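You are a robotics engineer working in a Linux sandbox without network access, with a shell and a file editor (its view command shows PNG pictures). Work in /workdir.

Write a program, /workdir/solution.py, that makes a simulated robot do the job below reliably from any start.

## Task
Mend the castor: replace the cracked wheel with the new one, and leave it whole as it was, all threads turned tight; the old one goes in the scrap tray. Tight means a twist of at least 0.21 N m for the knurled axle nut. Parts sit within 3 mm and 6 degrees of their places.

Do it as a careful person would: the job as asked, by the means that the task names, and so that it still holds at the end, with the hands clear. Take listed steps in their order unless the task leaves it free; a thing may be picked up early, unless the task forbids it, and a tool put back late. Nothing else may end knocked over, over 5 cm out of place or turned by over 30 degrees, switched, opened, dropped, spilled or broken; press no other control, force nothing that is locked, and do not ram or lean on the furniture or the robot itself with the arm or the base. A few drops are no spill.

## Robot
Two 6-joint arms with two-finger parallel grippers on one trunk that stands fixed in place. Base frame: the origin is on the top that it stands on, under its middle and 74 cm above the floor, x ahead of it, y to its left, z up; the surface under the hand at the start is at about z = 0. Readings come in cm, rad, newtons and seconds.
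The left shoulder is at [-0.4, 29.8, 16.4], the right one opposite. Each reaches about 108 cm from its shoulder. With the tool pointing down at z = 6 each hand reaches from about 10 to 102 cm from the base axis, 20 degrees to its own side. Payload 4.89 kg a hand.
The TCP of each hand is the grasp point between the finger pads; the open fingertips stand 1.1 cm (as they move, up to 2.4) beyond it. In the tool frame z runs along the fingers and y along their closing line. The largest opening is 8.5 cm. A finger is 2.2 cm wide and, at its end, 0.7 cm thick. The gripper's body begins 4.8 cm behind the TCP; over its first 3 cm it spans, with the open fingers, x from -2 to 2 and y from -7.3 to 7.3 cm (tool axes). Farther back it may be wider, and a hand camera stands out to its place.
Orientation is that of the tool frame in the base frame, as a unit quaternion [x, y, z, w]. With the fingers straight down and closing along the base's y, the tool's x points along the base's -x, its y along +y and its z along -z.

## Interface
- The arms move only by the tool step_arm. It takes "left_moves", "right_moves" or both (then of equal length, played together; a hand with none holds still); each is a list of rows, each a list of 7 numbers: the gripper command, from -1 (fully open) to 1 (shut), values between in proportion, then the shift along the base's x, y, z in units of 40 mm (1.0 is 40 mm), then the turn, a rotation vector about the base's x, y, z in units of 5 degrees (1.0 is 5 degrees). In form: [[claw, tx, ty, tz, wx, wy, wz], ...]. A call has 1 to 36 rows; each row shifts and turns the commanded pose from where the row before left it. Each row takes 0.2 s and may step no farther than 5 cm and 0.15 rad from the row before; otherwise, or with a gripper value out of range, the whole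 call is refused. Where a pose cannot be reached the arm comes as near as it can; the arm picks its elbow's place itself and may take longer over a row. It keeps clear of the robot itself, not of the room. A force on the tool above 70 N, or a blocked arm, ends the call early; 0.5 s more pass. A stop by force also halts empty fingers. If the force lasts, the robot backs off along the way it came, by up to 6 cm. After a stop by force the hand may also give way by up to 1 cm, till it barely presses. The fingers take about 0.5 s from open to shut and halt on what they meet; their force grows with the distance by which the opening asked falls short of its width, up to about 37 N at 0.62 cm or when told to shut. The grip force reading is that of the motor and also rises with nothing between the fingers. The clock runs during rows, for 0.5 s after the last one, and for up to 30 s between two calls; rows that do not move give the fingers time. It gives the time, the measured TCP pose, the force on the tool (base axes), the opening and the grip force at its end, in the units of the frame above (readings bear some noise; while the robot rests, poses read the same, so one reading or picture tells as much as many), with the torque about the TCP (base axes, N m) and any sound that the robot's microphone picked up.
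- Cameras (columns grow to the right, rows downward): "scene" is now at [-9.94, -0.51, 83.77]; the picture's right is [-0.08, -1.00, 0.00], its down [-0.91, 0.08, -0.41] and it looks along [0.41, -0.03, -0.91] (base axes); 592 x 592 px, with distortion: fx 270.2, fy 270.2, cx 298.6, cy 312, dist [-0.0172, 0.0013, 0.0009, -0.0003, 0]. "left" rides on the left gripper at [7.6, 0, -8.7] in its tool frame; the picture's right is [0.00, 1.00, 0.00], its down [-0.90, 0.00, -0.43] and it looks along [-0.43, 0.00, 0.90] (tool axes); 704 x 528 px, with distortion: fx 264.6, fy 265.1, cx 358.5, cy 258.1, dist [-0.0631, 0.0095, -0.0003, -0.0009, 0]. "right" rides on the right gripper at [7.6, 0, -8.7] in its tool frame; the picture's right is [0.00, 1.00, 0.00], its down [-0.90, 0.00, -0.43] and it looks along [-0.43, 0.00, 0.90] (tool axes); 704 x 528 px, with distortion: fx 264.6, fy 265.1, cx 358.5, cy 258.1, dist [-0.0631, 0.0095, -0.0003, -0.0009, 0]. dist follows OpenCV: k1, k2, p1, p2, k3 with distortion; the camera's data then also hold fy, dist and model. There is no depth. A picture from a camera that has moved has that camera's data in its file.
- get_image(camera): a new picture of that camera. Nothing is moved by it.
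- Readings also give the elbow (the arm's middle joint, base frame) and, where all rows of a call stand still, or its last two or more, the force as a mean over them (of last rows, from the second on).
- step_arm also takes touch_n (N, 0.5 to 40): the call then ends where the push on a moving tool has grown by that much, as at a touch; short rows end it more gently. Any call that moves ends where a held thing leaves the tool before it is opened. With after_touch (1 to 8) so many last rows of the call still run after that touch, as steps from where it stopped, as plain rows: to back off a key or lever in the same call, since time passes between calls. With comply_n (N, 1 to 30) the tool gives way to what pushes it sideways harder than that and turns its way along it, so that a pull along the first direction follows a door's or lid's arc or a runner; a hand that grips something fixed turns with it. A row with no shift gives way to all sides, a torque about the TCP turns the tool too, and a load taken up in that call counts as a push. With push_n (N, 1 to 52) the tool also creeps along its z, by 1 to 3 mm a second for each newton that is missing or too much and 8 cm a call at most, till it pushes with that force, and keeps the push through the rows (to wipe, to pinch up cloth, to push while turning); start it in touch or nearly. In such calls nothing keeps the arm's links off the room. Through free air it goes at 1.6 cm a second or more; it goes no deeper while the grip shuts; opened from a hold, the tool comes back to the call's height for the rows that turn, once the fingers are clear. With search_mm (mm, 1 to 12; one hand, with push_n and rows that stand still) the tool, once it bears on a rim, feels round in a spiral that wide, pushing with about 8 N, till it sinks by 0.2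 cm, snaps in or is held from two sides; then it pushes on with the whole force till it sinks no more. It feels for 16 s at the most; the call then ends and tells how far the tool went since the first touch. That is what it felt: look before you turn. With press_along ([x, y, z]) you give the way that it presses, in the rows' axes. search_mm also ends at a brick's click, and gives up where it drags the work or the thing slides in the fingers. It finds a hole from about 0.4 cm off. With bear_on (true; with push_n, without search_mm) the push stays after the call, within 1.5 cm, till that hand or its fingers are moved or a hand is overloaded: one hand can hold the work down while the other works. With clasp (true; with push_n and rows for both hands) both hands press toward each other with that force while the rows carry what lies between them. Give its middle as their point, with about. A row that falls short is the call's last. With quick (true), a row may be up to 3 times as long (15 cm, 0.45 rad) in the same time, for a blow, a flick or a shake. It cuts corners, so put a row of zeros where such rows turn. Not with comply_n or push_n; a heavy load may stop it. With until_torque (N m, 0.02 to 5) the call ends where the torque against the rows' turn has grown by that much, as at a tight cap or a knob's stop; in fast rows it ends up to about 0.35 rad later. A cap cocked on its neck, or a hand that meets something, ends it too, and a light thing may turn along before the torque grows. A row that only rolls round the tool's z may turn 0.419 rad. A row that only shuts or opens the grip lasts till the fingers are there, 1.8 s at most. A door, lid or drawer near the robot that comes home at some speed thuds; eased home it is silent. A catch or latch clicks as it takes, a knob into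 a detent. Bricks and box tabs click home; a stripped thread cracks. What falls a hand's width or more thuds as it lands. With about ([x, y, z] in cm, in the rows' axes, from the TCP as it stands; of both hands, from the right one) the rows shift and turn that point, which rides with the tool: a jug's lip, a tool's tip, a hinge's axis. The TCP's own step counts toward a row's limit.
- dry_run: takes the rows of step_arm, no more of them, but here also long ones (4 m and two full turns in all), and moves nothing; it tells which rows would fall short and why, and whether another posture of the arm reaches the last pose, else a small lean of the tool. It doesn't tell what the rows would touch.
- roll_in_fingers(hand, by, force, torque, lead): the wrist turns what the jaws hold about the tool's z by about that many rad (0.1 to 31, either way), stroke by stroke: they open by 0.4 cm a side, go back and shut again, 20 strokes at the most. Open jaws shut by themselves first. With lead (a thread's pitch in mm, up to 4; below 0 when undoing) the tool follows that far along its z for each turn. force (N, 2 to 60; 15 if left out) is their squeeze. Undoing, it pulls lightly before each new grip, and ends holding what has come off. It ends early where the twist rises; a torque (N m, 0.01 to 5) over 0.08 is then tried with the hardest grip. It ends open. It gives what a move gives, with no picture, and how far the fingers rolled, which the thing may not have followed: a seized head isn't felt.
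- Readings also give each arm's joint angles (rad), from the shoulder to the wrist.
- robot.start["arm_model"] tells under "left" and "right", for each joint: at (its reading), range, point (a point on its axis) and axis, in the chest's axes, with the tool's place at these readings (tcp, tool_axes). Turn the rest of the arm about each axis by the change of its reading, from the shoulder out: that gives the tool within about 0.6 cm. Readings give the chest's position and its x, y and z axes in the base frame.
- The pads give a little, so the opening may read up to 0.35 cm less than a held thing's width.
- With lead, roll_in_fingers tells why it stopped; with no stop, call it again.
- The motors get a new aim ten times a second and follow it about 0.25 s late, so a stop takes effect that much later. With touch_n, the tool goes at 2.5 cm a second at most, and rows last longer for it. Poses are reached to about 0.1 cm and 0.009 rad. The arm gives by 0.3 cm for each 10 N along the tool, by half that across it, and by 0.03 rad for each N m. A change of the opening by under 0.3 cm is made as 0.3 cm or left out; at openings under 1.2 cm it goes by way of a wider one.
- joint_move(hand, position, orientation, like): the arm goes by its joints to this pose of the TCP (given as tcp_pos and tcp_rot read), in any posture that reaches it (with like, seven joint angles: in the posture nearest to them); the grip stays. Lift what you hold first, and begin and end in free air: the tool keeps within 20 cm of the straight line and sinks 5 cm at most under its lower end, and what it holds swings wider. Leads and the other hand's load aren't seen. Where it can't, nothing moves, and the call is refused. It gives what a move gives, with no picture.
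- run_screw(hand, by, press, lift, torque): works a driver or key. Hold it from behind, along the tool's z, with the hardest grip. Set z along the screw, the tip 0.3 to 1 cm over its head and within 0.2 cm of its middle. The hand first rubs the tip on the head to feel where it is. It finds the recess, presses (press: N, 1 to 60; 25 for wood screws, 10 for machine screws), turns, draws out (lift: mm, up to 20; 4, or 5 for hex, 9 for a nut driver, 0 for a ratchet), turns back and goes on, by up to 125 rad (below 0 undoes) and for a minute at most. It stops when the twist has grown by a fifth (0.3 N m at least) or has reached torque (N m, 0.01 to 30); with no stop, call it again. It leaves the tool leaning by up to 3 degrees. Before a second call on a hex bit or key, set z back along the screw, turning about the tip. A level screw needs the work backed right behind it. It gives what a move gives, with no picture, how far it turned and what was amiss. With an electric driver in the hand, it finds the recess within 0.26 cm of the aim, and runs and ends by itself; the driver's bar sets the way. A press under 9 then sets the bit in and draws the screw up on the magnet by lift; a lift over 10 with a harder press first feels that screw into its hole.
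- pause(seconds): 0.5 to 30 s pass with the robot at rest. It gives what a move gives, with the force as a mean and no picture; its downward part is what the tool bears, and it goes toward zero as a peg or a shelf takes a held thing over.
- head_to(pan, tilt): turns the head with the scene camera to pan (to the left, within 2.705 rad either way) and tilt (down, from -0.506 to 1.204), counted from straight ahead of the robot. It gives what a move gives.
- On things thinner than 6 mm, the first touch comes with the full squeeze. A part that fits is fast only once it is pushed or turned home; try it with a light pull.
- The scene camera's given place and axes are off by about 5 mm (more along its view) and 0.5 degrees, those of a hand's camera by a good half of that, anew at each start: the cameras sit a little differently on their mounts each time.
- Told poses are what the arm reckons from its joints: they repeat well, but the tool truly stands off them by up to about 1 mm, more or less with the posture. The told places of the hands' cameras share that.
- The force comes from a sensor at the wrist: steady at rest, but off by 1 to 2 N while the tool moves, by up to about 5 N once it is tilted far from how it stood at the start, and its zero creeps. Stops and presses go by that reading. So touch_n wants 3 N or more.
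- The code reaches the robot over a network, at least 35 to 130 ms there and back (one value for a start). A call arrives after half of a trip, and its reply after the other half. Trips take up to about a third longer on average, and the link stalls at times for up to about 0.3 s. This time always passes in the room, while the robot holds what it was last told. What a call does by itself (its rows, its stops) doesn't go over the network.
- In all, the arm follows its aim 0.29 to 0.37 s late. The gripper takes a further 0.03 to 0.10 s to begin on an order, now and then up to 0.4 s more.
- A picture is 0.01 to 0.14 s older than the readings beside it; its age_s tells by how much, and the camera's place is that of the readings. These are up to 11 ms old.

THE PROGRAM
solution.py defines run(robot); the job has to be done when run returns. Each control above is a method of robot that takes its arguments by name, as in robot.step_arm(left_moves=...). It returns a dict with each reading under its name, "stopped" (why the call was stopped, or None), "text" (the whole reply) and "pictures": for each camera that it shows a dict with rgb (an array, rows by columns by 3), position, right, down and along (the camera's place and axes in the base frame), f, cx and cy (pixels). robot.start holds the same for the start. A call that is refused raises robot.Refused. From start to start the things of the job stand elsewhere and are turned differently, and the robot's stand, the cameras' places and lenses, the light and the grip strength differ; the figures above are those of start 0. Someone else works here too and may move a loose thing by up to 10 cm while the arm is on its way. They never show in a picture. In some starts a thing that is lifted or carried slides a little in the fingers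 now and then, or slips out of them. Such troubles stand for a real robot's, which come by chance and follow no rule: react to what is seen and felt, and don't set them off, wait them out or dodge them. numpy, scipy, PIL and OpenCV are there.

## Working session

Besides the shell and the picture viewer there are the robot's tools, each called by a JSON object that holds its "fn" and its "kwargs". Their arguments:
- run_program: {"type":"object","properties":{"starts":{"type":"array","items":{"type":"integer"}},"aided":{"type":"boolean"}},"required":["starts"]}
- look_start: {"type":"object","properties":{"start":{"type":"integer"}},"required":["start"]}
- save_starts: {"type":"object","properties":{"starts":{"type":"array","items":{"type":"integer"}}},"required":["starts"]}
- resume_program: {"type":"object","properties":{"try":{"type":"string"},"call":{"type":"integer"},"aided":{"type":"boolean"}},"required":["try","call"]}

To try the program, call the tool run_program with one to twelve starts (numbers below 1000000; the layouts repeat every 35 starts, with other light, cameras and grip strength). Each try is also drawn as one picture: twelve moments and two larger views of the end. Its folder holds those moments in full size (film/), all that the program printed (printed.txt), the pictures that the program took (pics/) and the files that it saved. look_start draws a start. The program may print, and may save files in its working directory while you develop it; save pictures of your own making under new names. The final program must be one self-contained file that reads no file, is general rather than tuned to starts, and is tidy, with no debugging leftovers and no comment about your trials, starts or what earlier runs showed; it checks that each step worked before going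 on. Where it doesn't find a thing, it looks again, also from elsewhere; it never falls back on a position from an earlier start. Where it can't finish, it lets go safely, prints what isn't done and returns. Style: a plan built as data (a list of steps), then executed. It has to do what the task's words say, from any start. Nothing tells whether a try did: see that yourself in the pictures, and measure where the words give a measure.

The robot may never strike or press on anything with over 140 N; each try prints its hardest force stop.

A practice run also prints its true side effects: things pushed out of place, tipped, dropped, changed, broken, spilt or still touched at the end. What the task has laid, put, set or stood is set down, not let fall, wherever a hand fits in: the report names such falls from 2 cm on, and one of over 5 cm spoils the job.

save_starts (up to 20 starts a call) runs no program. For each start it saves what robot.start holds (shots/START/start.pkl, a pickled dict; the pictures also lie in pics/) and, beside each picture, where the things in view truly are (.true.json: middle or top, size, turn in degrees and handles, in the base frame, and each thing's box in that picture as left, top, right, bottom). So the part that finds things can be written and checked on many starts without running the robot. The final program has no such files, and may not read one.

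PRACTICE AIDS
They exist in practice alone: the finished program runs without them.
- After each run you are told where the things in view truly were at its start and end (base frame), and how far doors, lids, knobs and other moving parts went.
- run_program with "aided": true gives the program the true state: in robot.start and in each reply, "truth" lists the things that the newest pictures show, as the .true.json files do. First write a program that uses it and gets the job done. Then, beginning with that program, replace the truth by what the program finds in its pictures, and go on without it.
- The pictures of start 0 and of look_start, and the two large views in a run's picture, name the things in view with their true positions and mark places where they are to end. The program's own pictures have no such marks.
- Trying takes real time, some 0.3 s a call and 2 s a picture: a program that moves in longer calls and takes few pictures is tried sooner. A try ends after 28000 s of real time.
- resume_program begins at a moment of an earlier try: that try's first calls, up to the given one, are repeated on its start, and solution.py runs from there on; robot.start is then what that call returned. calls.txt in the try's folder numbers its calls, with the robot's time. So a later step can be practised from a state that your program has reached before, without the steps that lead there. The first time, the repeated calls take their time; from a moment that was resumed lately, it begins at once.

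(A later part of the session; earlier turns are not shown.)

```bash
cd /workdir && cat src/00* 2>/dev/null; cat src/30_view.py src/35_fallen.py src/40_table.py src/50_arm.py
```

```text
# ---------------------------------------------------------------- pictures

# Least and most greenness, warmth and lightness (logarithmic), counted from the table's colour.
COLOURS = {
    "table": ((-0.085, -0.07, -1.4), (0.12, 0.07, 0.7)),
    "grey": ((-0.25, -0.09, -0.5), (-0.085, 0.09, 1.2)),
    "steel": ((-0.25, -0.09, -1.0), (-0.075, 0.11, 1.2)),
    "black": ((-0.30, -0.12, -3.0), (-0.07, 0.12, -0.35)),
    "brass": ((-0.16, 0.11, -0.9), (0.25, 0.65, 1.0)),
    "brown": ((-0.22, 0.10, -1.4), (0.03, 0.45, 0.3)),
    "yellow": ((0.05, 0.38, -1.4), (1.40, 1.90, 0.8)),
    "red": ((-1.20, 0.25, -1.5), (-0.25, 1.20, 0.6)),
    "blue": ((-0.50, -0.80, -1.8), (0.00, -0.13, 0.6)),
}
COLOUR_BLUR = np.array([0.03, 0.04, 0.2])


def told_pose(picture):
    axes = np.stack([picture["right"], picture["down"], picture["along"]], axis=1)
    return pose(picture["position"], Rotation.from_matrix(axes).as_rotvec())


class View:
    """One picture, the camera's nominal pose and its correction, and the table's colour in that camera."""

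    def __init__(self, picture, nominal, correction, table_colour=None, blockers=()):
        self.rgb = np.asarray(picture["rgb"])[:, :, :3].astype(np.float32)
        self.nominal, self.correction = nominal, correction
        self.focal = np.array([picture["f"], picture.get("fy", picture["f"])])
        self.centre = np.array([picture["cx"], picture["cy"]])
        self.dist = np.asarray(picture.get("dist", np.zeros(5)), float)
        self.blockers = blockers
        self._slopes = {}
        red, green, blue = np.log(cv2.GaussianBlur(self.rgb, (0, 0), 0.9) + 4).transpose(2, 0, 1)
        self.colours = np.dstack([green - (red + blue) / 2, (red - blue) / 2, (red + green + blue) / 3])
        self.table_colour = self._commonest_green() if table_colour is None else table_colour

    def _commonest_green(self):
        ahead = np.mgrid[5:70, -45:45, 0:1].reshape(3, -1).T
        colours = sample(self.colours, self.project(ahead[self.sees(ahead)]))
        alike = np.abs(colours[::10, None, :2] - colours[:, :2]).max(axis=2) < 0.035
        best = (alike @ (np.clip(colours[:, 0] - 0.05, 0, 0.12) * (colours[:, 2] > 3.9))).argmax()
        return np.median(colours[alike[best]], axis=0)

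    @property
    def camera(self):
        return self.nominal @ pose(self.correction[:3], self.correction[3:])

    def project(self, points):
        """Pixels of points; those behind the camera or far aside land outside the picture."""
        local = carry(inverse(self.camera), points)
        depth = np.maximum(local[..., 2], 1e-3)
        x, y = local[..., 0] / depth, local[..., 1] / depth
        k1, k2, p1, p2, k3 = self.dist
        r2 = np.minimum(x * x + y * y, 4.0)
        radial = 1 + r2 * (k1 + r2 * (k2 + r2 * k3))
        bent = np.stack([x * radial + 2 * p1 * x * y + p2 * (r2 + 2 * x * x),
                         y * radial + p1 * (r2 + 2 * y * y) + 2 * p2 * x * y], axis=-1)
        return np.where(r2[..., None] < 4.0, bent * self.focal + self.centre, -1e3)

    def inside(self, pixels, margin=3):
        size = np.array(self.rgb.shape[1::-1])
        return ((pixels >= margin) & (pixels < size - 1 - margin)).all(axis=-1)

    def sees(self, points, blockers=()):
        """Which points are in the picture and hidden neither by the gripper nor by the blockers."""
        seen = self.inside(self.project(points))
        for shape, where in [*self.blockers, *blockers]:
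            back = inverse(where)
            seen &= ~shape.hides(carry(back, points), carry(back, self.camera[:3, 3]))
        return seen

    def likeness(self, colour, points):
        """From 0 to 1, how much the picture has this colour at the points."""
        low, high = COLOURS[colour]
        found = sample(self.colours, self.project(points)) - self.table_colour
        return np.clip(0.5 + np.minimum(found - low, high - found) / COLOUR_BLUR, 0, 1).prod(axis=-1)

    def edge_strength(self, pixels, normals, blur):
        """The picture's slope across the given directions, over all three colours."""
        if blur not in self._slopes:
            smooth = cv2.GaussianBlur(np.log(self.rgb + 40), (0, 0), blur)
            self._slopes[blur] = [cv2.Sobel(smooth, cv2.CV_32F, *d) * blur / 8 for d in ((1, 0), (0, 1))]
        dx, dy = (sample(slope, pixels) for slope in self._slopes[blur])
        return np.sqrt(((dx * normals[..., :1] + dy * normals[..., 1:]) ** 2).mean(axis=-1))


def sample(image, pixels):
    """Bilinear values of an image at pixels of any array shape; zero outside it."""
    flat = pixels.reshape(-1, 2).astype(np.float32)
    padded = np.vstack([flat, np.zeros((-len(flat) % 1024 or 1024, 2), np.float32)]).reshape(-1, 1024, 2)
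    values = cv2.remap(image, padded, None, cv2.INTER_LINEAR)
    return values.reshape(-1, *image.shape[2:])[:len(flat)].reshape(*pixels.shape[:-1], *image.shape[2:])


def across(directions):
    """Unit normals to directions in a picture."""
    return directions[..., ::-1] * (1, -1) / (np.linalg.norm(directions, axis=-1, keepdims=True) + 1e-12)


def outline(view, shape, where, blockers=()):
    """The shape's visible edge points (in its own frame), with their pixels and normals."""
    points = carry(where, shape.points)
    seen = view.sees(points, [(shape, where), *blockers])
    pixels = view.project(points[seen])
    ahead = view.project(carry(where, (shape.points + 0.02 * shape.tangents)[seen]))
    return shape.points[seen], pixels, across(ahead - pixels)


def best_shift(view, pixels, normals, span):
    """The shift, by up to span pixels, that lays an outline best on the picture's edges."""
    shifts = np.mgrid[-span:span + 1:1.5, -span:span + 1:1.5].reshape(2, -1).T
    skip = len(pixels) // 250 + 1
    strength = view.edge_strength(pixels[::skip] + shifts[:, None], normals[::skip], 1.3)
    merit = (strength / (strength + 0.05)).sum(axis=1) * (1 - 0.1 * (shifts ** 2).sum(axis=1) / span ** 2)
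    return shifts[merit.argmax()]


def match_edges(view, shape, where, reach, blockers=(), span=0):
    """Looks across each visible edge point for the picture's edge, up to reach pixels off."""
    points, pixels, normals = outline(view, shape, where, blockers)
    if span:
        pixels = pixels + best_shift(view, pixels, normals, span)
    offsets = np.arange(-reach - 0.5, reach + 0.75, 0.5)
    strength = view.edge_strength(pixels[:, None] + offsets[:, None] * normals[:, None], normals[:, None],
                                  0.8 if reach <= 3 else 1.3)
    before, here, after = strength[:, :-2], strength[:, 1:-1], strength[:, 2:]
    merit = np.where((here >= before) & (here > after), here / (here + 0.04), 0.0)
    best = (merit * np.exp(-0.5 * (offsets[1:-1] / (0.7 * reach)) ** 2)).argmax(axis=1)
    before, here, after, merit = (a[np.arange(len(best)), best] for a in (before, here, after, merit))
    offset = offsets[1:-1][best] + 0.25 * np.clip((before - after) / (before - 2 * here + after - 1e-9), -1, 1)
    weight = np.where(merit > 0, here ** 2 / (here ** 2 + 0.02 ** 2), 0.0)
    return points, pixels + offset[:, None] * normals, normals, weight, offset


def agreement(shape, views, where, blockers=(), reach=2):
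    """The share of the shape's visible edge points that the pictures bear out."""
    matches = [match_edges(view, shape, where, reach, blockers) for view in views]
    borne = np.concatenate([weight * (np.abs(offset) < reach - 1.1) for *_, weight, offset in matches])
    return float(borne.mean()) if len(borne) >= 20 else 0.0


def about(where, pivot):
    """A placing that shifts and turns a shape freely about a pivot in its frame."""
    return lambda values: where @ pivot @ pose(values[:3], values[3:]) @ inverse(pivot)


def align(shape, views, placing, spread, span=12, blockers=()):
    """Least-squares fit of a shape's edges to pictures in which it lies up to span pixels off.

    placing(values) gives the shape's pose; the values start at zero and are held there as weakly
    as spread says. Returns the pose and its agreement with the pictures.
    """
    values, spread = np.zeros(len(spread)), np.array(spread, float)

    def matched(reach, within=0):
        where = placing(values)
        return [match_edges(view, shape, where, reach, blockers, within) for view in views]

    def errors(scaled, matches, softness):
        parts, where = [scaled], placing(scaled * spread)
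        for view, (points, targets, normals, weight, _) in zip(views, matches):
            error = ((view.project(carry(where, points)) - targets) * normals).sum(axis=1)
            parts.append(np.sign(error) * softness * np.sqrt(weight * np.log1p((error / softness) ** 2)))
        return np.concatenate(parts)

    for reach, within, softness in ((5, span, 4.0), (5, 0, 1.2), (4, 0, 1.0), (3, 0, 0.7), (2, 0, 0.5), (2, 0, 0.5)):
        values = spread * optimize.least_squares(errors, values / spread, args=(matched(reach, within), softness),
                                                 max_nfev=12).x
    return placing(values), agreement(shape, views, placing(values), blockers)


def colour_fit(shape, views, where, blockers=(), surroundings=True):
    """From 0 to 1, how well the pictures have the shape's colours where they should show."""
    found = {}
    for (colour, points), view in itertools.product(shape.patches, views):
        if surroundings or colour != "table":
            seen = view.sees(carry(where, points + 0.15 * UP), [(shape, where), *blockers])
            found.setdefault(colour, []).extend(view.likeness(colour, carry(where, points))[seen])
    return float(np.prod([np.mean(values or [0.7]) for values in found.values()]) ** (1 / len(found)))


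def search(shape, views, middle, radius, yaws=(0.0,), step=0.4, count=3):
    """The likeliest places of a shape on the table, judged by its colours: (merit, pose), best first."""
    inner = int(radius / step)
    rim = int(max(np.hypot(*points[:, :2].T).max() for _, points in shape.patches) / step) + 2
    axis = np.arange(-inner - rim, inner + rim + 1) * step
    plane = np.stack(np.meshgrid(middle[0] + axis, middle[1] + axis, [0.0], indexing="ij"), -1).reshape(-1, 3)
    totals = {colour: 0.0 for colour, _ in shape.patches}
    for colour, points in shape.patches:
        cells = plane + points[0, 2] * UP
        seen = np.array([view.sees(cells) for view in views])
        likeness = (seen * [view.likeness(colour, cells) for view in views]).sum(axis=0)
        likeness = np.where(seen.any(axis=0), likeness / np.maximum(seen.sum(axis=0), 1), 0.25)
        likeness = likeness.reshape(len(axis), -1).astype(np.float32)
        corners = [np.round(carry(level(0, 0, 0, yaw), points)[:, :2] / step).astype(int) + rim for yaw in yaws]
        totals[colour] += np.array([sum(likeness[i:i + 2 * inner + 1, j:j + 2 * inner + 1] for i, j in turned)
                                    for turned in corners])
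    shares = [total / sum(len(p) for c, p in shape.patches if c == colour) for colour, total in totals.items()]
    merit = np.prod(shares, axis=0) ** (1 / len(shares))
    best = ndimage.gaussian_filter(merit.max(axis=0), 1.0)
    peaks = np.argwhere((best == ndimage.maximum_filter(best, int(5 / step))) & (best > 0.3))
    peaks = sorted(peaks, key=lambda peak: -best[tuple(peak)])[:count]
    return [(float(best[i, j]), level(middle[0] + axis[i + rim], middle[1] + axis[j + rim], 0,
                                      yaws[merit[:, i, j].argmax()])) for i, j in peaks]


def likely_poses(shape, attitude, views, spots, seen):
    """Of the spots, the two on which a shape in this attitude best fits the colours and edges of the views."""
    weights = seen / np.maximum(seen.sum(axis=0), 1)
    colour = shape.patches[0][0]
    coloured = carry(attitude, np.vstack([points for name, points in shape.patches if name == colour]))
    for points, least in ((coloured[:1], 0.3), (coloured, 0.6)):
        share = sum(weight * view.likeness(colour, spots[:, None] + points).mean(axis=1)
                    for view, weight in zip(views, weights))
        keep = np.flatnonzero(share > least)
        if not len(keep):
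            return []
        spots, weights, share = spots[keep], weights[:, keep], share[keep]
    skip = len(shape.points) // 50 + 1
    points, ahead = (carry(attitude, (shape.points + step * shape.tangents)[::skip]) for step in (0, 0.05))
    merit = np.zeros(len(spots))
    for view, weight in zip(views, weights):
        pixels = view.project(spots[:, None] + points)
        strength = view.edge_strength(pixels, across(view.project(spots[:, None] + ahead) - pixels), 1.3)
        merit += weight * share * (strength / (strength + 0.05)).mean(axis=1)
    first = spots[merit.argmax()]
    second = spots[(merit * (np.linalg.norm(spots - first, axis=1) > 1.5)).argmax()]
    return [level(*spot) @ attitude for spot in (first, second)]


def resting_spots(middle, radius, things):
    """Points on the table and on the tops of things, within radius of the middle."""
    cells = np.mgrid[-radius:radius:0.25, -radius:radius:0.25, 0:1].reshape(3, -1).T
    cells = cells[np.hypot(*cells[:, :2].T) < radius] + (*middle[:2, 3], 0)
    spots = [cells]
    for shape, where in things:
        local = carry(inverse(where), cells)[:, :2]
        for low, high, _ in shape.solids:
            spots.append(cells[((local > low[:2]) & (local < high[:2])).all(axis=1)] + (where[2, 3] + high[2]) * UP)
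    return np.vstack(spots)


def find_fallen(part, views, spots, things, guesses=()):
    """The pose of a part that lies anyhow on one of the spots, or near a guess; None if the views don't show it."""
    seen = np.array([view.sees(spots + min(part.height, 1.0) * UP, things) for view in views])
    guesses = [*guesses, *(guess for attitude in part.attitudes()
                           for guess in likely_poses(part.shape, attitude, views, spots, seen))]
    guesses.sort(key=lambda guess: -agreement(part.shape, views, guess, things, reach=3))
    spread = (0.5, 0.5, 0.4, 0.2, 0.2, 1e-6 if part.is_round else 0.1)
    best, best_merit = None, 0.4
    for guess in guesses[:8]:
        where, share = align(part.shape, views, about(guess, part.pinch), spread, 6, things)
        merit = share * colour_fit(part.shape, views, where, things, surroundings=False)
        if merit > best_merit:
            best, best_merit = where, merit
    return best


# ---------------------------------------------------------------- the table

class Table:
    """Where bare table has been seen, and where something unknown stands, which counts as tall."""

    TALL = 28.0

    def __init__(self):
        self.cells = np.moveaxis(np.mgrid[-15:100, -80:81, 0:1], 0, -1)[:, :, 0].astype(float)
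        self.bare = np.zeros(self.cells.shape[:2], bool)
        self.covered = self.bare.copy()

    def note(self, view, things):
        """Takes in a view; things are the (shape, pose) of what is known to be there."""
        cells = self.cells.reshape(-1, 3)
        seen = view.sees(cells, things).reshape(self.bare.shape)
        bare = view.likeness("table", self.cells) > 0.5
        self.bare |= seen & bare
        self.covered |= seen & ~bare

    def unknown(self, things):
        """The cells on which something other than the things stands."""
        cells = self.cells[ndimage.binary_opening(self.covered & ~self.bare, np.ones((3, 3)))][:, :2]
        return cells[spatial.cKDTree(surfaces(things)[:, :2]).query(cells)[0] > 2.5]

    def room(self, things, points):
        """How far points are from anything but bare table, and from anything that is high."""
        known, unknown = surfaces(things), self.unknown(things)
        holes = self.cells[ndimage.binary_opening(~self.bare, np.ones((2, 2)))]
        return [spatial.cKDTree(np.vstack([others[:, :2], unknown])).query(points[..., :2])[0]
                for others in (np.vstack([known, holes]), known[known[:, 2] > 6])]


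def surfaces(things):
    return np.vstack([carry(where, shape.surface()) for shape, where in things])


# ---------------------------------------------------------------- an arm

class Arm:
    FLIP = pose(turn=(0, np.pi, 0))
    WRIST_OFFSET = 13.3      # of the hand from the plane in which the arm folds
    ROLL_LIMIT = 2.9

    def __init__(self, robot, side):
        self.robot, self.side = robot, side
        self.sign = 1 if side == "left" else -1
        self.state = robot.start
        self.base = np.add(robot.start["arm_model"][side]["point"][0], robot.start["chest position"])[:2]
        self.mount = self.table_colour = None
        self.mount_correction = np.zeros(6)
        self.claw = -1.0
        self.aim = self.hand

    def reading(self, name):
        return np.array(self.state[f"{self.side}_{name}"], float)

    @property
    def hand(self):
        return pose(self.reading("tcp_pos"), Rotation.from_quat(self.reading("tcp_rot")).as_rotvec()) @ self.FLIP

    @property
    def opening(self):
        return float(self.reading("opening"))

    def rest(self, seconds=0.5):
        self.state = self.robot.pause(seconds=seconds)

    def look(self):
        """A view from the hand's camera, which is taken to be fixed to the hand."""
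        self.rest()
        picture = self.robot.get_image(camera=self.side)["pictures"][self.side]
        if self.mount is None:
            self.mount = inverse(self.hand) @ told_pose(picture)
        view = View(picture, self.hand @ self.mount, self.mount_correction, self.table_colour,
                    [(gripper_shape(self.opening), self.hand)])
        self.table_colour = view.table_colour
        return view

    def polar(self, hand):
        """A pose as the arm's heading, the reach, the height and the wrist's roll."""
        x, y = hand[:2, 3] - self.base
        reach = max(np.hypot(x, y), self.WRIST_OFFSET)
        heading = np.arctan2(y, x) + self.sign * np.arcsin(self.WRIST_OFFSET / reach)
        return np.array([heading, reach, hand[2, 3], wrap(yaw_of(hand) - heading)])

    def from_polar(self, heading, reach, z, roll):
        bearing = heading - self.sign * np.arcsin(self.WRIST_OFFSET / reach)
        return level(*(self.base + reach * np.array([np.cos(bearing), np.sin(bearing)])), z, heading + roll)

    def rolled(self, hand, roll):
        """The same place with the wrist at this roll."""
        return level(*hand[:3, 3], self.polar(hand)[0] + np.clip(roll, -self.ROLL_LIMIT, self.ROLL_LIMIT))

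    def arc(self, start, goal, count=10):
        """Poses that lead round the arm's base and keep the wrist within its range."""
        first, last = self.polar(start), self.polar(goal)
        return [self.from_polar(*between) for between in np.linspace(first, last, count + 1)[1:-1]] + [goal]

    def rows(self, poses, step=4.0, turn=0.14):
        rows, here = [], self.aim
        for there in poses:
            shift, spin = (there - here)[:3, 3], turn_of(there @ inverse(here))
            count = int(max(np.linalg.norm(shift) / step, np.linalg.norm(spin) / turn)) + 1
            rows += [[self.claw, *(shift / 4 / count).tolist(), *(np.degrees(spin) / 5 / count).tolist()]] * count
            here = there
        return rows

    def play(self, rows, goal, **options):
        """Runs rows that lead to the goal; tells whether the touch or twist that options ask for ended them."""
        for first in range(0, len(rows), 36):
            self.state = self.robot.step_arm(**{f"{self.side}_moves": rows[first:first + 36]}, **options)
            why = self.state["stopped"]
            if why:
                way = (goal - self.aim)[:3, 3]
                share = (self.hand - self.aim)[:3, 3] @ way / max(way @ way, 1e-9)
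                self.aim = level(*(share * way)) @ self.aim if "row's line" in why else self.hand
                if options and "asked" in why:
                    return True
                raise Trouble(why)
        self.aim = goal
        return False

    def move(self, *poses):
        for way in (poses, poses[-1:]):
            self.play(self.rows(way), way[-1])
            if np.linalg.norm((self.hand - self.aim)[:3, 3]) < 0.5:
                return
            self.aim = self.hand
        raise Trouble("the arm fell short of its aim")

    def go_to_height(self, z):
        self.move(at_height(self.aim, z))

    def feel(self, goal, step=0.2, force=4.0):
        """Moves slowly; tells whether the hand touched something on the way."""
        return self.play(self.rows([goal], step), goal, touch_n=force)

    def feel_to_height(self, z, step=0.2, force=4.0):
        return self.feel(at_height(self.aim, z), step, force)

    def settle(self, goal):
        """Comes down to a pose in stages, each of which makes up for the error of the last."""
        self.move(raised(goal, 0.6))
        for above in (0.3, 0.0):
            error = inverse(self.hand) @ at_height(goal, self.hand[2, 3])
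            self.move(at_height(self.aim @ pose(0.8 * error[:3, 3], 0.8 * turn_of(error)), goal[2, 3] + above))

    def roll(self, angle, per_row=0.4, **options):
        count = int(abs(angle) / per_row) + 1
        spin = np.degrees(self.aim[:3, 2] * angle / count) / 5
        return self.play([[self.claw, 0.0, 0.0, 0.0, *spin.tolist()]] * count,
                         self.aim @ level(0, 0, 0, angle), **options)

    def jaws(self, opening):
        self.claw = float(np.clip(1 - opening / 4.25, -1, 1))
        self.play([[self.claw] + [0.0] * 6] * 2, self.aim)

    def reaches(self, poses):
        rows = self.rows(poses, step=60, turn=1.5)
        return "every row is in reach" in self.robot.dry_run(**{f"{self.side}_moves": rows})["text"]
```

```bash
cd /workdir && cat src/60_job.py | head -330
```

```text
# ---------------------------------------------------------------- the job

CRUISE = 18.0            # TCP height at which a held part clears the castor
HIGH = 32.0              # TCP height at which the hand clears everything on the table
AXLE_TIP = 11.65
PITCH = 0.125
STROKE = 5.2             # turn of the wrist between two grips on the nut
TIGHT = 0.34             # N m, well over what the task asks for
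PLAY = 1.3               # how much wider than a part the jaws open for it
AGREEMENT = 0.35         # share of a shape's edges that a picture must bear out


class Job:
    def __init__(self, robot):
        self.robot = robot
        self.arms = {side: Arm(robot, side) for side in ("left", "right")}
        self.arm = None
        self.table = Table()
        self.parts = make_parts()
        self.tray = Part("scrap tray", tray_shape(), is_round=False, place="table")
        self.castor = None
        self.first_views = []
        self.held = self.in_hand = None

    # ------------------------------------------------------------ what is where

    def seat(self, part):
        return raised(self.castor, part.seat)

    def place_castor(self, where):
        self.castor = where
        for part in self.parts.values():
            if part.place == "axle":
                part.where = self.seat(part)

    def things(self, but=None):
        """Shape and pose of all that is known to stand on the table."""
        return [(MAST, np.eye(4)), (FRAME, self.castor)] + [
            (thing.shape, thing.where) for thing in [self.tray, *self.parts.values()]
            if thing is not but and thing.where is not None and thing.place not in ("hand", "lost")]

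    def whole_castor(self):
        return castor_shape([part for part in self.parts.values() if part.place == "axle"])

    def overview(self):
        picture = self.robot.get_image(camera="scene")["pictures"]["scene"]
        return View(picture, told_pose(picture), np.zeros(6))

    def look(self):
        view = self.arm.look()
        if self.held:
            view.blockers.append((self.held.shape, self.arm.hand @ self.in_hand))
        return view

    def refine(self, thing, view, guess):
        """Fits a thing that lies level to a view: its pose, and how well they agree."""
        spread = (0.5, 0.5, 1e-6 if thing.is_round else 0.1)
        return align(thing.shape, [view], lambda v: guess @ level(v[0], v[1], 0, v[2]), spread,
                     24 if thing is self.tray else 12, self.things(but=thing))

    def locate(self, thing, view, radius=16.0):
        """Looks for a thing on the table, within radius of its last place; None if the view doesn't show it."""
        middle, others = self.castor if thing.where is None else thing.where, self.things(but=thing)
        step = np.clip(thing.shape.points[:, 1].max() / 5, 0.3, 0.6)
        guesses = [guess for _, guess in search(thing.shape, [view], middle[:2, 3], radius,
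                                                turns(1 if thing.is_round else 48), step, count=4)]
        best, best_merit = None, 0.0
        for guess in guesses + ([] if thing.where is None else [thing.where]):
            if all(distance(guess, where) > 3 for _, where in others):
                where, share = self.refine(thing, view, guess)
                colours = colour_fit(thing.shape, [view], where, others)
                merit = share * colours - 0.002 * distance(where, middle)
                if share > AGREEMENT and colours > 0.75 and merit > best_merit:
                    best, best_merit = where, merit
        return best

    def lookouts(self, thing):
        """Goes from one high place to the next, the nearest to a thing's last place first; gives their views."""
        last = self.castor if thing.where is None else thing.where
        spots = [self.arm.from_polar(self.arm.polar(self.castor)[0] + aside, reach, HIGH, roll)
                 for aside, reach, roll in ((0, 35, 0), (0.7, 46, 0), (-0.7, 46, 0), (0, 35, 1.6), (0, 35, -1.6),
                                            (-0.7, 46, 2.8), (0.7, 46, 2.8), (0, 35, 2.8))]
        for spot in sorted(spots, key=lambda spot: distance(spot, last)):
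            if self.arm.reaches(self.route(spot)):
                self.travel(spot)
                yield self.look()

    def hunt(self, thing):
        """Searches the whole table for a thing that stands on it."""
        for view in self.lookouts(thing):
            where = self.locate(thing, view, radius=60.0)
            if where is not None:
                thing.where = where
                return self.table.note(view, self.things())
        raise Trouble(f"the {thing.name} is nowhere to be seen")

    def inspect(self, part, middle):
        """Looks from three sides for a part that lies anyhow near a place; tells whether it is there."""
        views = []
        rolls = sorted((-2.1, 0, 2.1), key=lambda roll: roll * -self.arm.polar(self.arm.aim)[3])
        for roll in rolls:
            over = [self.arm.rolled(at_height(middle, z), roll) for z in (CRUISE, HIGH)]
            over += [self.arm.rolled(at_height(self.castor, HIGH), roll)]
            self.travel(self.best_pose(over, self.arm.opening, wanted=1.0))
            views.append(self.look())
        on_axle = [at_height(self.castor, z) for z in np.arange(part.seat, AXLE_TIP, 0.3)]
        where = find_fallen(part, views, resting_spots(middle, 14.0, self.things()), self.things(), on_axle)
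        if where is None:
            return False
        upright, flat = tilt_of(where) < 0.15, level(*where[:3, 3], yaw_of(where))
        if upright and distance(where, self.castor) < 0.4:
            part.place, part.where = "axle", at_height(self.castor, max(where[2, 3], part.seat))
        elif upright and where[2, 3] < 0.2:
            part.place, part.where = "table", at_height(flat, 0)
        else:
            part.place, part.where = "astray", flat if tilt_of(where) < 0.08 else where
        return True

    def find(self, part):
        """Finds a part that has fallen, or isn't where it was."""
        self.arm.jaws(8.5)
        if self.inspect(part, part.where):
            return
        for view in self.lookouts(part):
            rough = find_fallen(part, [view], resting_spots(part.where, 45.0, []), self.things())
            if rough is not None and self.inspect(part, rough):
                return
        raise Trouble(f"the {part.name} is nowhere to be seen")

    # ------------------------------------------------------------ moving about

    def gap(self, hands, opening, but=None):
        """How near the hand comes to anything at these poses."""
        points = np.vstack([carry(hand, hand_points(round(opening, 1))) for hand in hands])
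        unknown = spatial.cKDTree(self.table.unknown(self.things()))
        return min(unknown.query(points[points[:, 2] < Table.TALL, :2], distance_upper_bound=5)[0].min(initial=5),
                   *(shape.gap(carry(inverse(where), points)) for shape, where in self.things(but)))

    def route(self, goal):
        """Up, across and down to a pose; across at the lowest height that is clear."""
        start = self.arm.aim
        count = int(distance(start, goal) / 4 + abs(self.arm.polar(goal)[3] - self.arm.polar(start)[3]) / 0.4) + 1
        for height in (CRUISE, HIGH):
            ends = [at_height(end, max(end[2, 3], height)) for end in (start, goal)]
            arc = self.arm.arc(*ends, count)
            if count == 1 or self.gap(arc[:-1], self.arm.opening) > 1.5:
                break
        return [ends[0], *arc, goal]

    def travel(self, goal):
        up, *arc, down = self.route(goal)
        if up[2, 3] > self.arm.hand[2, 3] + 0.5:
            self.arm.move(up)
        self.arm.move(*arc)
        if down[2, 3] < self.arm.hand[2, 3] - 0.5:
            self.arm.move(down)

    def best_pose(self, poses, opening, but=None, wanted=2.5):
        """The first of the hand's poses that it reaches and that leaves it the wanted room, else the roomiest."""
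        tight = []
        for hand in poses:
            way_in = [hand @ level(0, 0, back) for back in (4, 2, 0)]
            way_in[:0] = [at_height(way_in[0], z) for z in np.arange(CRUISE, way_in[0][2, 3], -3.0)]
            gap = self.gap(way_in, opening, but)
            if gap >= wanted and self.arm.reaches(self.route(hand)):
                return hand
            if 0 < gap < wanted:
                tight.append((gap, hand))
        for _, hand in sorted(tight, key=lambda entry: -entry[0])[:20]:
            if self.arm.reaches(self.route(hand)):
                return hand
        raise Trouble("no pose with room for the hand is in reach")

    def yaws_at(self, place):
        """All the hand's yaws at a place, the nearest to the castor's first."""
        rolls = np.linspace(-2.8, 2.8, 29)
        plain = self.arm.polar(level(*place, yaw_of(self.castor)))[3]
        return [yaw_of(self.arm.rolled(level(*place), roll)) for roll in rolls[np.abs(rolls - plain).argsort()]]

    # ------------------------------------------------------------ getting ready

    def find_castor(self):
        """Finds the castor roughly, and with it the arm that is to work."""
        pan, tilt = self.robot.start["head pan, tilt"]
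        self.first_views = [arm.look() for arm in self.arms.values()]
        for aside in (0.0, 0.4, -0.4):
            if aside:
                self.robot.head_to(pan=pan + aside, tilt=tilt - 0.1)
            self.first_views.append(self.overview())
            found = search(self.whole_castor(), self.first_views[-1:], (35, 0), 60, turns(48), step=0.6)
            if found and found[0][0] > 0.55:
                self.place_castor(found[0][1])
                self.arm = self.arms["left" if self.castor[1, 3] > 0 else "right"]
                return
        raise Trouble("the castor is nowhere to be seen")

    def park_other_arm(self):
        arm = next(arm for arm in self.arms.values() if arm is not self.arm)
        lifted = raised(arm.aim, 6)
        arm.move(lifted, *arm.arc(lifted, arm.from_polar(-arm.sign * 0.8, 30, 62, 0)))

    def survey(self):
        """Looks over the table from above the castor."""
        lifted = at_height(self.arm.aim, max(self.arm.aim[2, 3], HIGH + 2))
        self.arm.move(lifted, *self.arm.arc(lifted, at_height(self.castor, HIGH)))
        view, whole = self.look(), self.whole_castor()
        found = search(whole, [view], self.castor[:2, 3], 8, turns(96), step=0.3)
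        if not found:
            raise Trouble("the hand's camera doesn't show the castor")
        self.place_castor(align(whole, [view], lambda v: found[0][1] @ level(v[0], v[1], 0, v[2]), (1, 1, 0.1))[0])
        loose = (self.tray, self.parts["new wheel"])
        for thing in loose:
            thing.where = self.locate(thing, view, radius=55.0)
        for seen in [*self.first_views, view, self.overview()]:
            self.table.note(seen, self.things())
        for thing in loose:
            if thing.where is None:
                self.hunt(thing)

    def measure_castor(self):
        """Fits the castor's place and the camera's mount together to views from four sides."""
        views = []
        for roll in (2.34, 0.78, -0.78, -2.34):
            self.travel(self.arm.rolled(at_height(self.castor, CRUISE), roll))
            views.append(self.look())
        rough, mount = raised(self.castor, AXLE_TIP), self.arm.mount_correction

        def placing(values):
            mount[:] = values[:6]
            return rough @ pose((*values[6:8], 0), values[8:]) @ level(0, 0, -AXLE_TIP)

        fitted, share = align(self.whole_castor(), views, placing,
                              [0.3] * 3 + [0.008] * 3 + [0.5, 0.5, 0.004, 0.004, 0.05], span=18)
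        if share < 0.45:
            raise Trouble("the close views of the castor don't agree")
        self.place_castor(level(*carry(fitted, AXLE_TIP * UP)[:2], 0, yaw_of(fitted)))

    # ------------------------------------------------------------ holding a part

    def jaws_fit(self, part):
        return -0.45 < self.arm.opening - part.width < 0.25

    def grip(self, part):
        self.arm.jaws(0)
        if not self.jaws_fit(part):
            self.arm.jaws(part.width + PLAY)
            part.place = "lost"
            raise Trouble(f"the jaws didn't shut on the {part.name}")
        self.held, part.place = part, "hand"
        self.in_hand = inverse(self.arm.hand) @ part.where
        if part.is_round:
            axis = self.in_hand[:3, 2]
            self.in_hand[:3, :3] = leaning(np.arctan2(axis[0], axis[2]))[:3, :3]

    def let_go(self, place, where):
        part, self.held = self.held, None
        part.place, part.where = place, where
        self.arm.jaws(part.width + PLAY)

    def check_hold(self):
        """Measures how the part lies in the hand."""
        part, view = self.held, self.arm.look()
        spread = (0.3, 0.3, 0.1, 0.02, 0.02, 1e-6 if part.is_round else 0.03)
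        fits = []
        for swing in (0, 0.15, -0.15, 0.35, -0.35, 0.6, -0.6, 0.9, -0.9):
            guess = self.arm.hand @ self.in_hand @ part.pinch @ leaning(swing) @ inverse(part.pinch)
            fits.append(align(part.shape, [view], about(guess, part.pinch), spread, span=18))
            if fits[0][1] > 0.62:
                break
        where, share = max(fits, key=lambda fit: fit[1] + 0.05 * (fit is fits[0]))
        if share < AGREEMENT or not self.jaws_fit(part):
            raise Trouble(f"the {part.name} isn't seen in the hand")
        self.in_hand = inverse(self.arm.hand) @ where

    def holds_square(self):
        """Whether the part lies in the hand well enough to go on the axle."""
        off = self.held.grip @ self.in_hand
        return tilt_of(off) < 0.07 and abs(yaw_of(off)) < 0.2 and (np.abs(off[:3, 3]) < (0.8, 0.8, 0.45)).all()

    def hand_for(self, where):
        """The hand's pose that brings the held part to this pose, or as near to level as the hand can lean."""
        axis = self.in_hand[:3, 2]
        lean = -np.arctan2(axis[0], axis[2])
        if self.held.two_sided and lean < -1.4:
            lean += np.pi
        yaw = yaw_of(where) - (0 if self.held.is_round else yaw_of(leaning(lean) @ self.in_hand))
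        turned = level(0, 0, 0, yaw) @ leaning(np.clip(lean, -0.4, 0.8) if abs(lean) > 0.07 else 0)
        points = carry(turned @ self.in_hand, self.held.shape.surface())
        origin = carry(turned, self.in_hand[:3, 3])
        if abs(lean) > 0.07:
            origin[2] = points[:, 2].min()
        return level(*(where[:3, 3] - origin)) @ turned

    def lower_round(self, part, hand):
        """Lowers the open fingers round a part; for a thin one, until they feel what it lies on."""
        if part.bite < 0.15:
            touched = self.arm.feel(self.arm.aim @ level(0, 0, (inverse(self.arm.aim) @ hand)[2, 3] - 0.4), step=0.1)
            too_high = self.arm.hand[2, 3] - hand[2, 3]
            self.arm.move(raised(self.arm.aim, 0.2 if touched else 0.0))
        else:
            self.arm.feel(self.arm.aim @ level(0, 0, (inverse(self.arm.aim) @ hand)[2, 3]), step=0.3)
            too_high = self.arm.hand[2, 3] - hand[2, 3]
        if too_high > 0.3:
            part.place = "lost"
            raise Trouble(f"the fingers met something above the {part.name}")

    def reach_round(self, part, yaw):
        """Brings the open fingers round a part that is on the axle."""
        hand = level(*(part.where @ part.grip)[:3, 3], yaw)
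        self.arm.jaws(part.width + PLAY)
        self.travel(at_height(hand, CRUISE))
        self.arm.settle(at_height(hand, max(hand[2, 3] + part.height - part.bite, AXLE_TIP) + 0.5))
        self.lower_round(part, hand)

    def take_off(self, part):
        self.reach_round(part, yaw_of(self.castor) + (self.arm.sign * np.pi / 2 if part.bite < 0.15 else 0))
        self.grip(part)
        self.draw_off()

    def draw_off(self):
        if self.arm.feel_to_height(AXLE_TIP + 0.8 + self.held.grip[2, 3], step=0.5, force=15):
            raise Trouble(f"the {self.held.name} sticks on the axle")
        self.arm.go_to_height(CRUISE)
        self.check_hold()

    def grips(self, part, yaws, leans):
        """The hand's poses that pinch a part where it lies, with the lower fingertip corner just clear."""
        pinch = (part.where @ part.pinch)[:3, 3]
```

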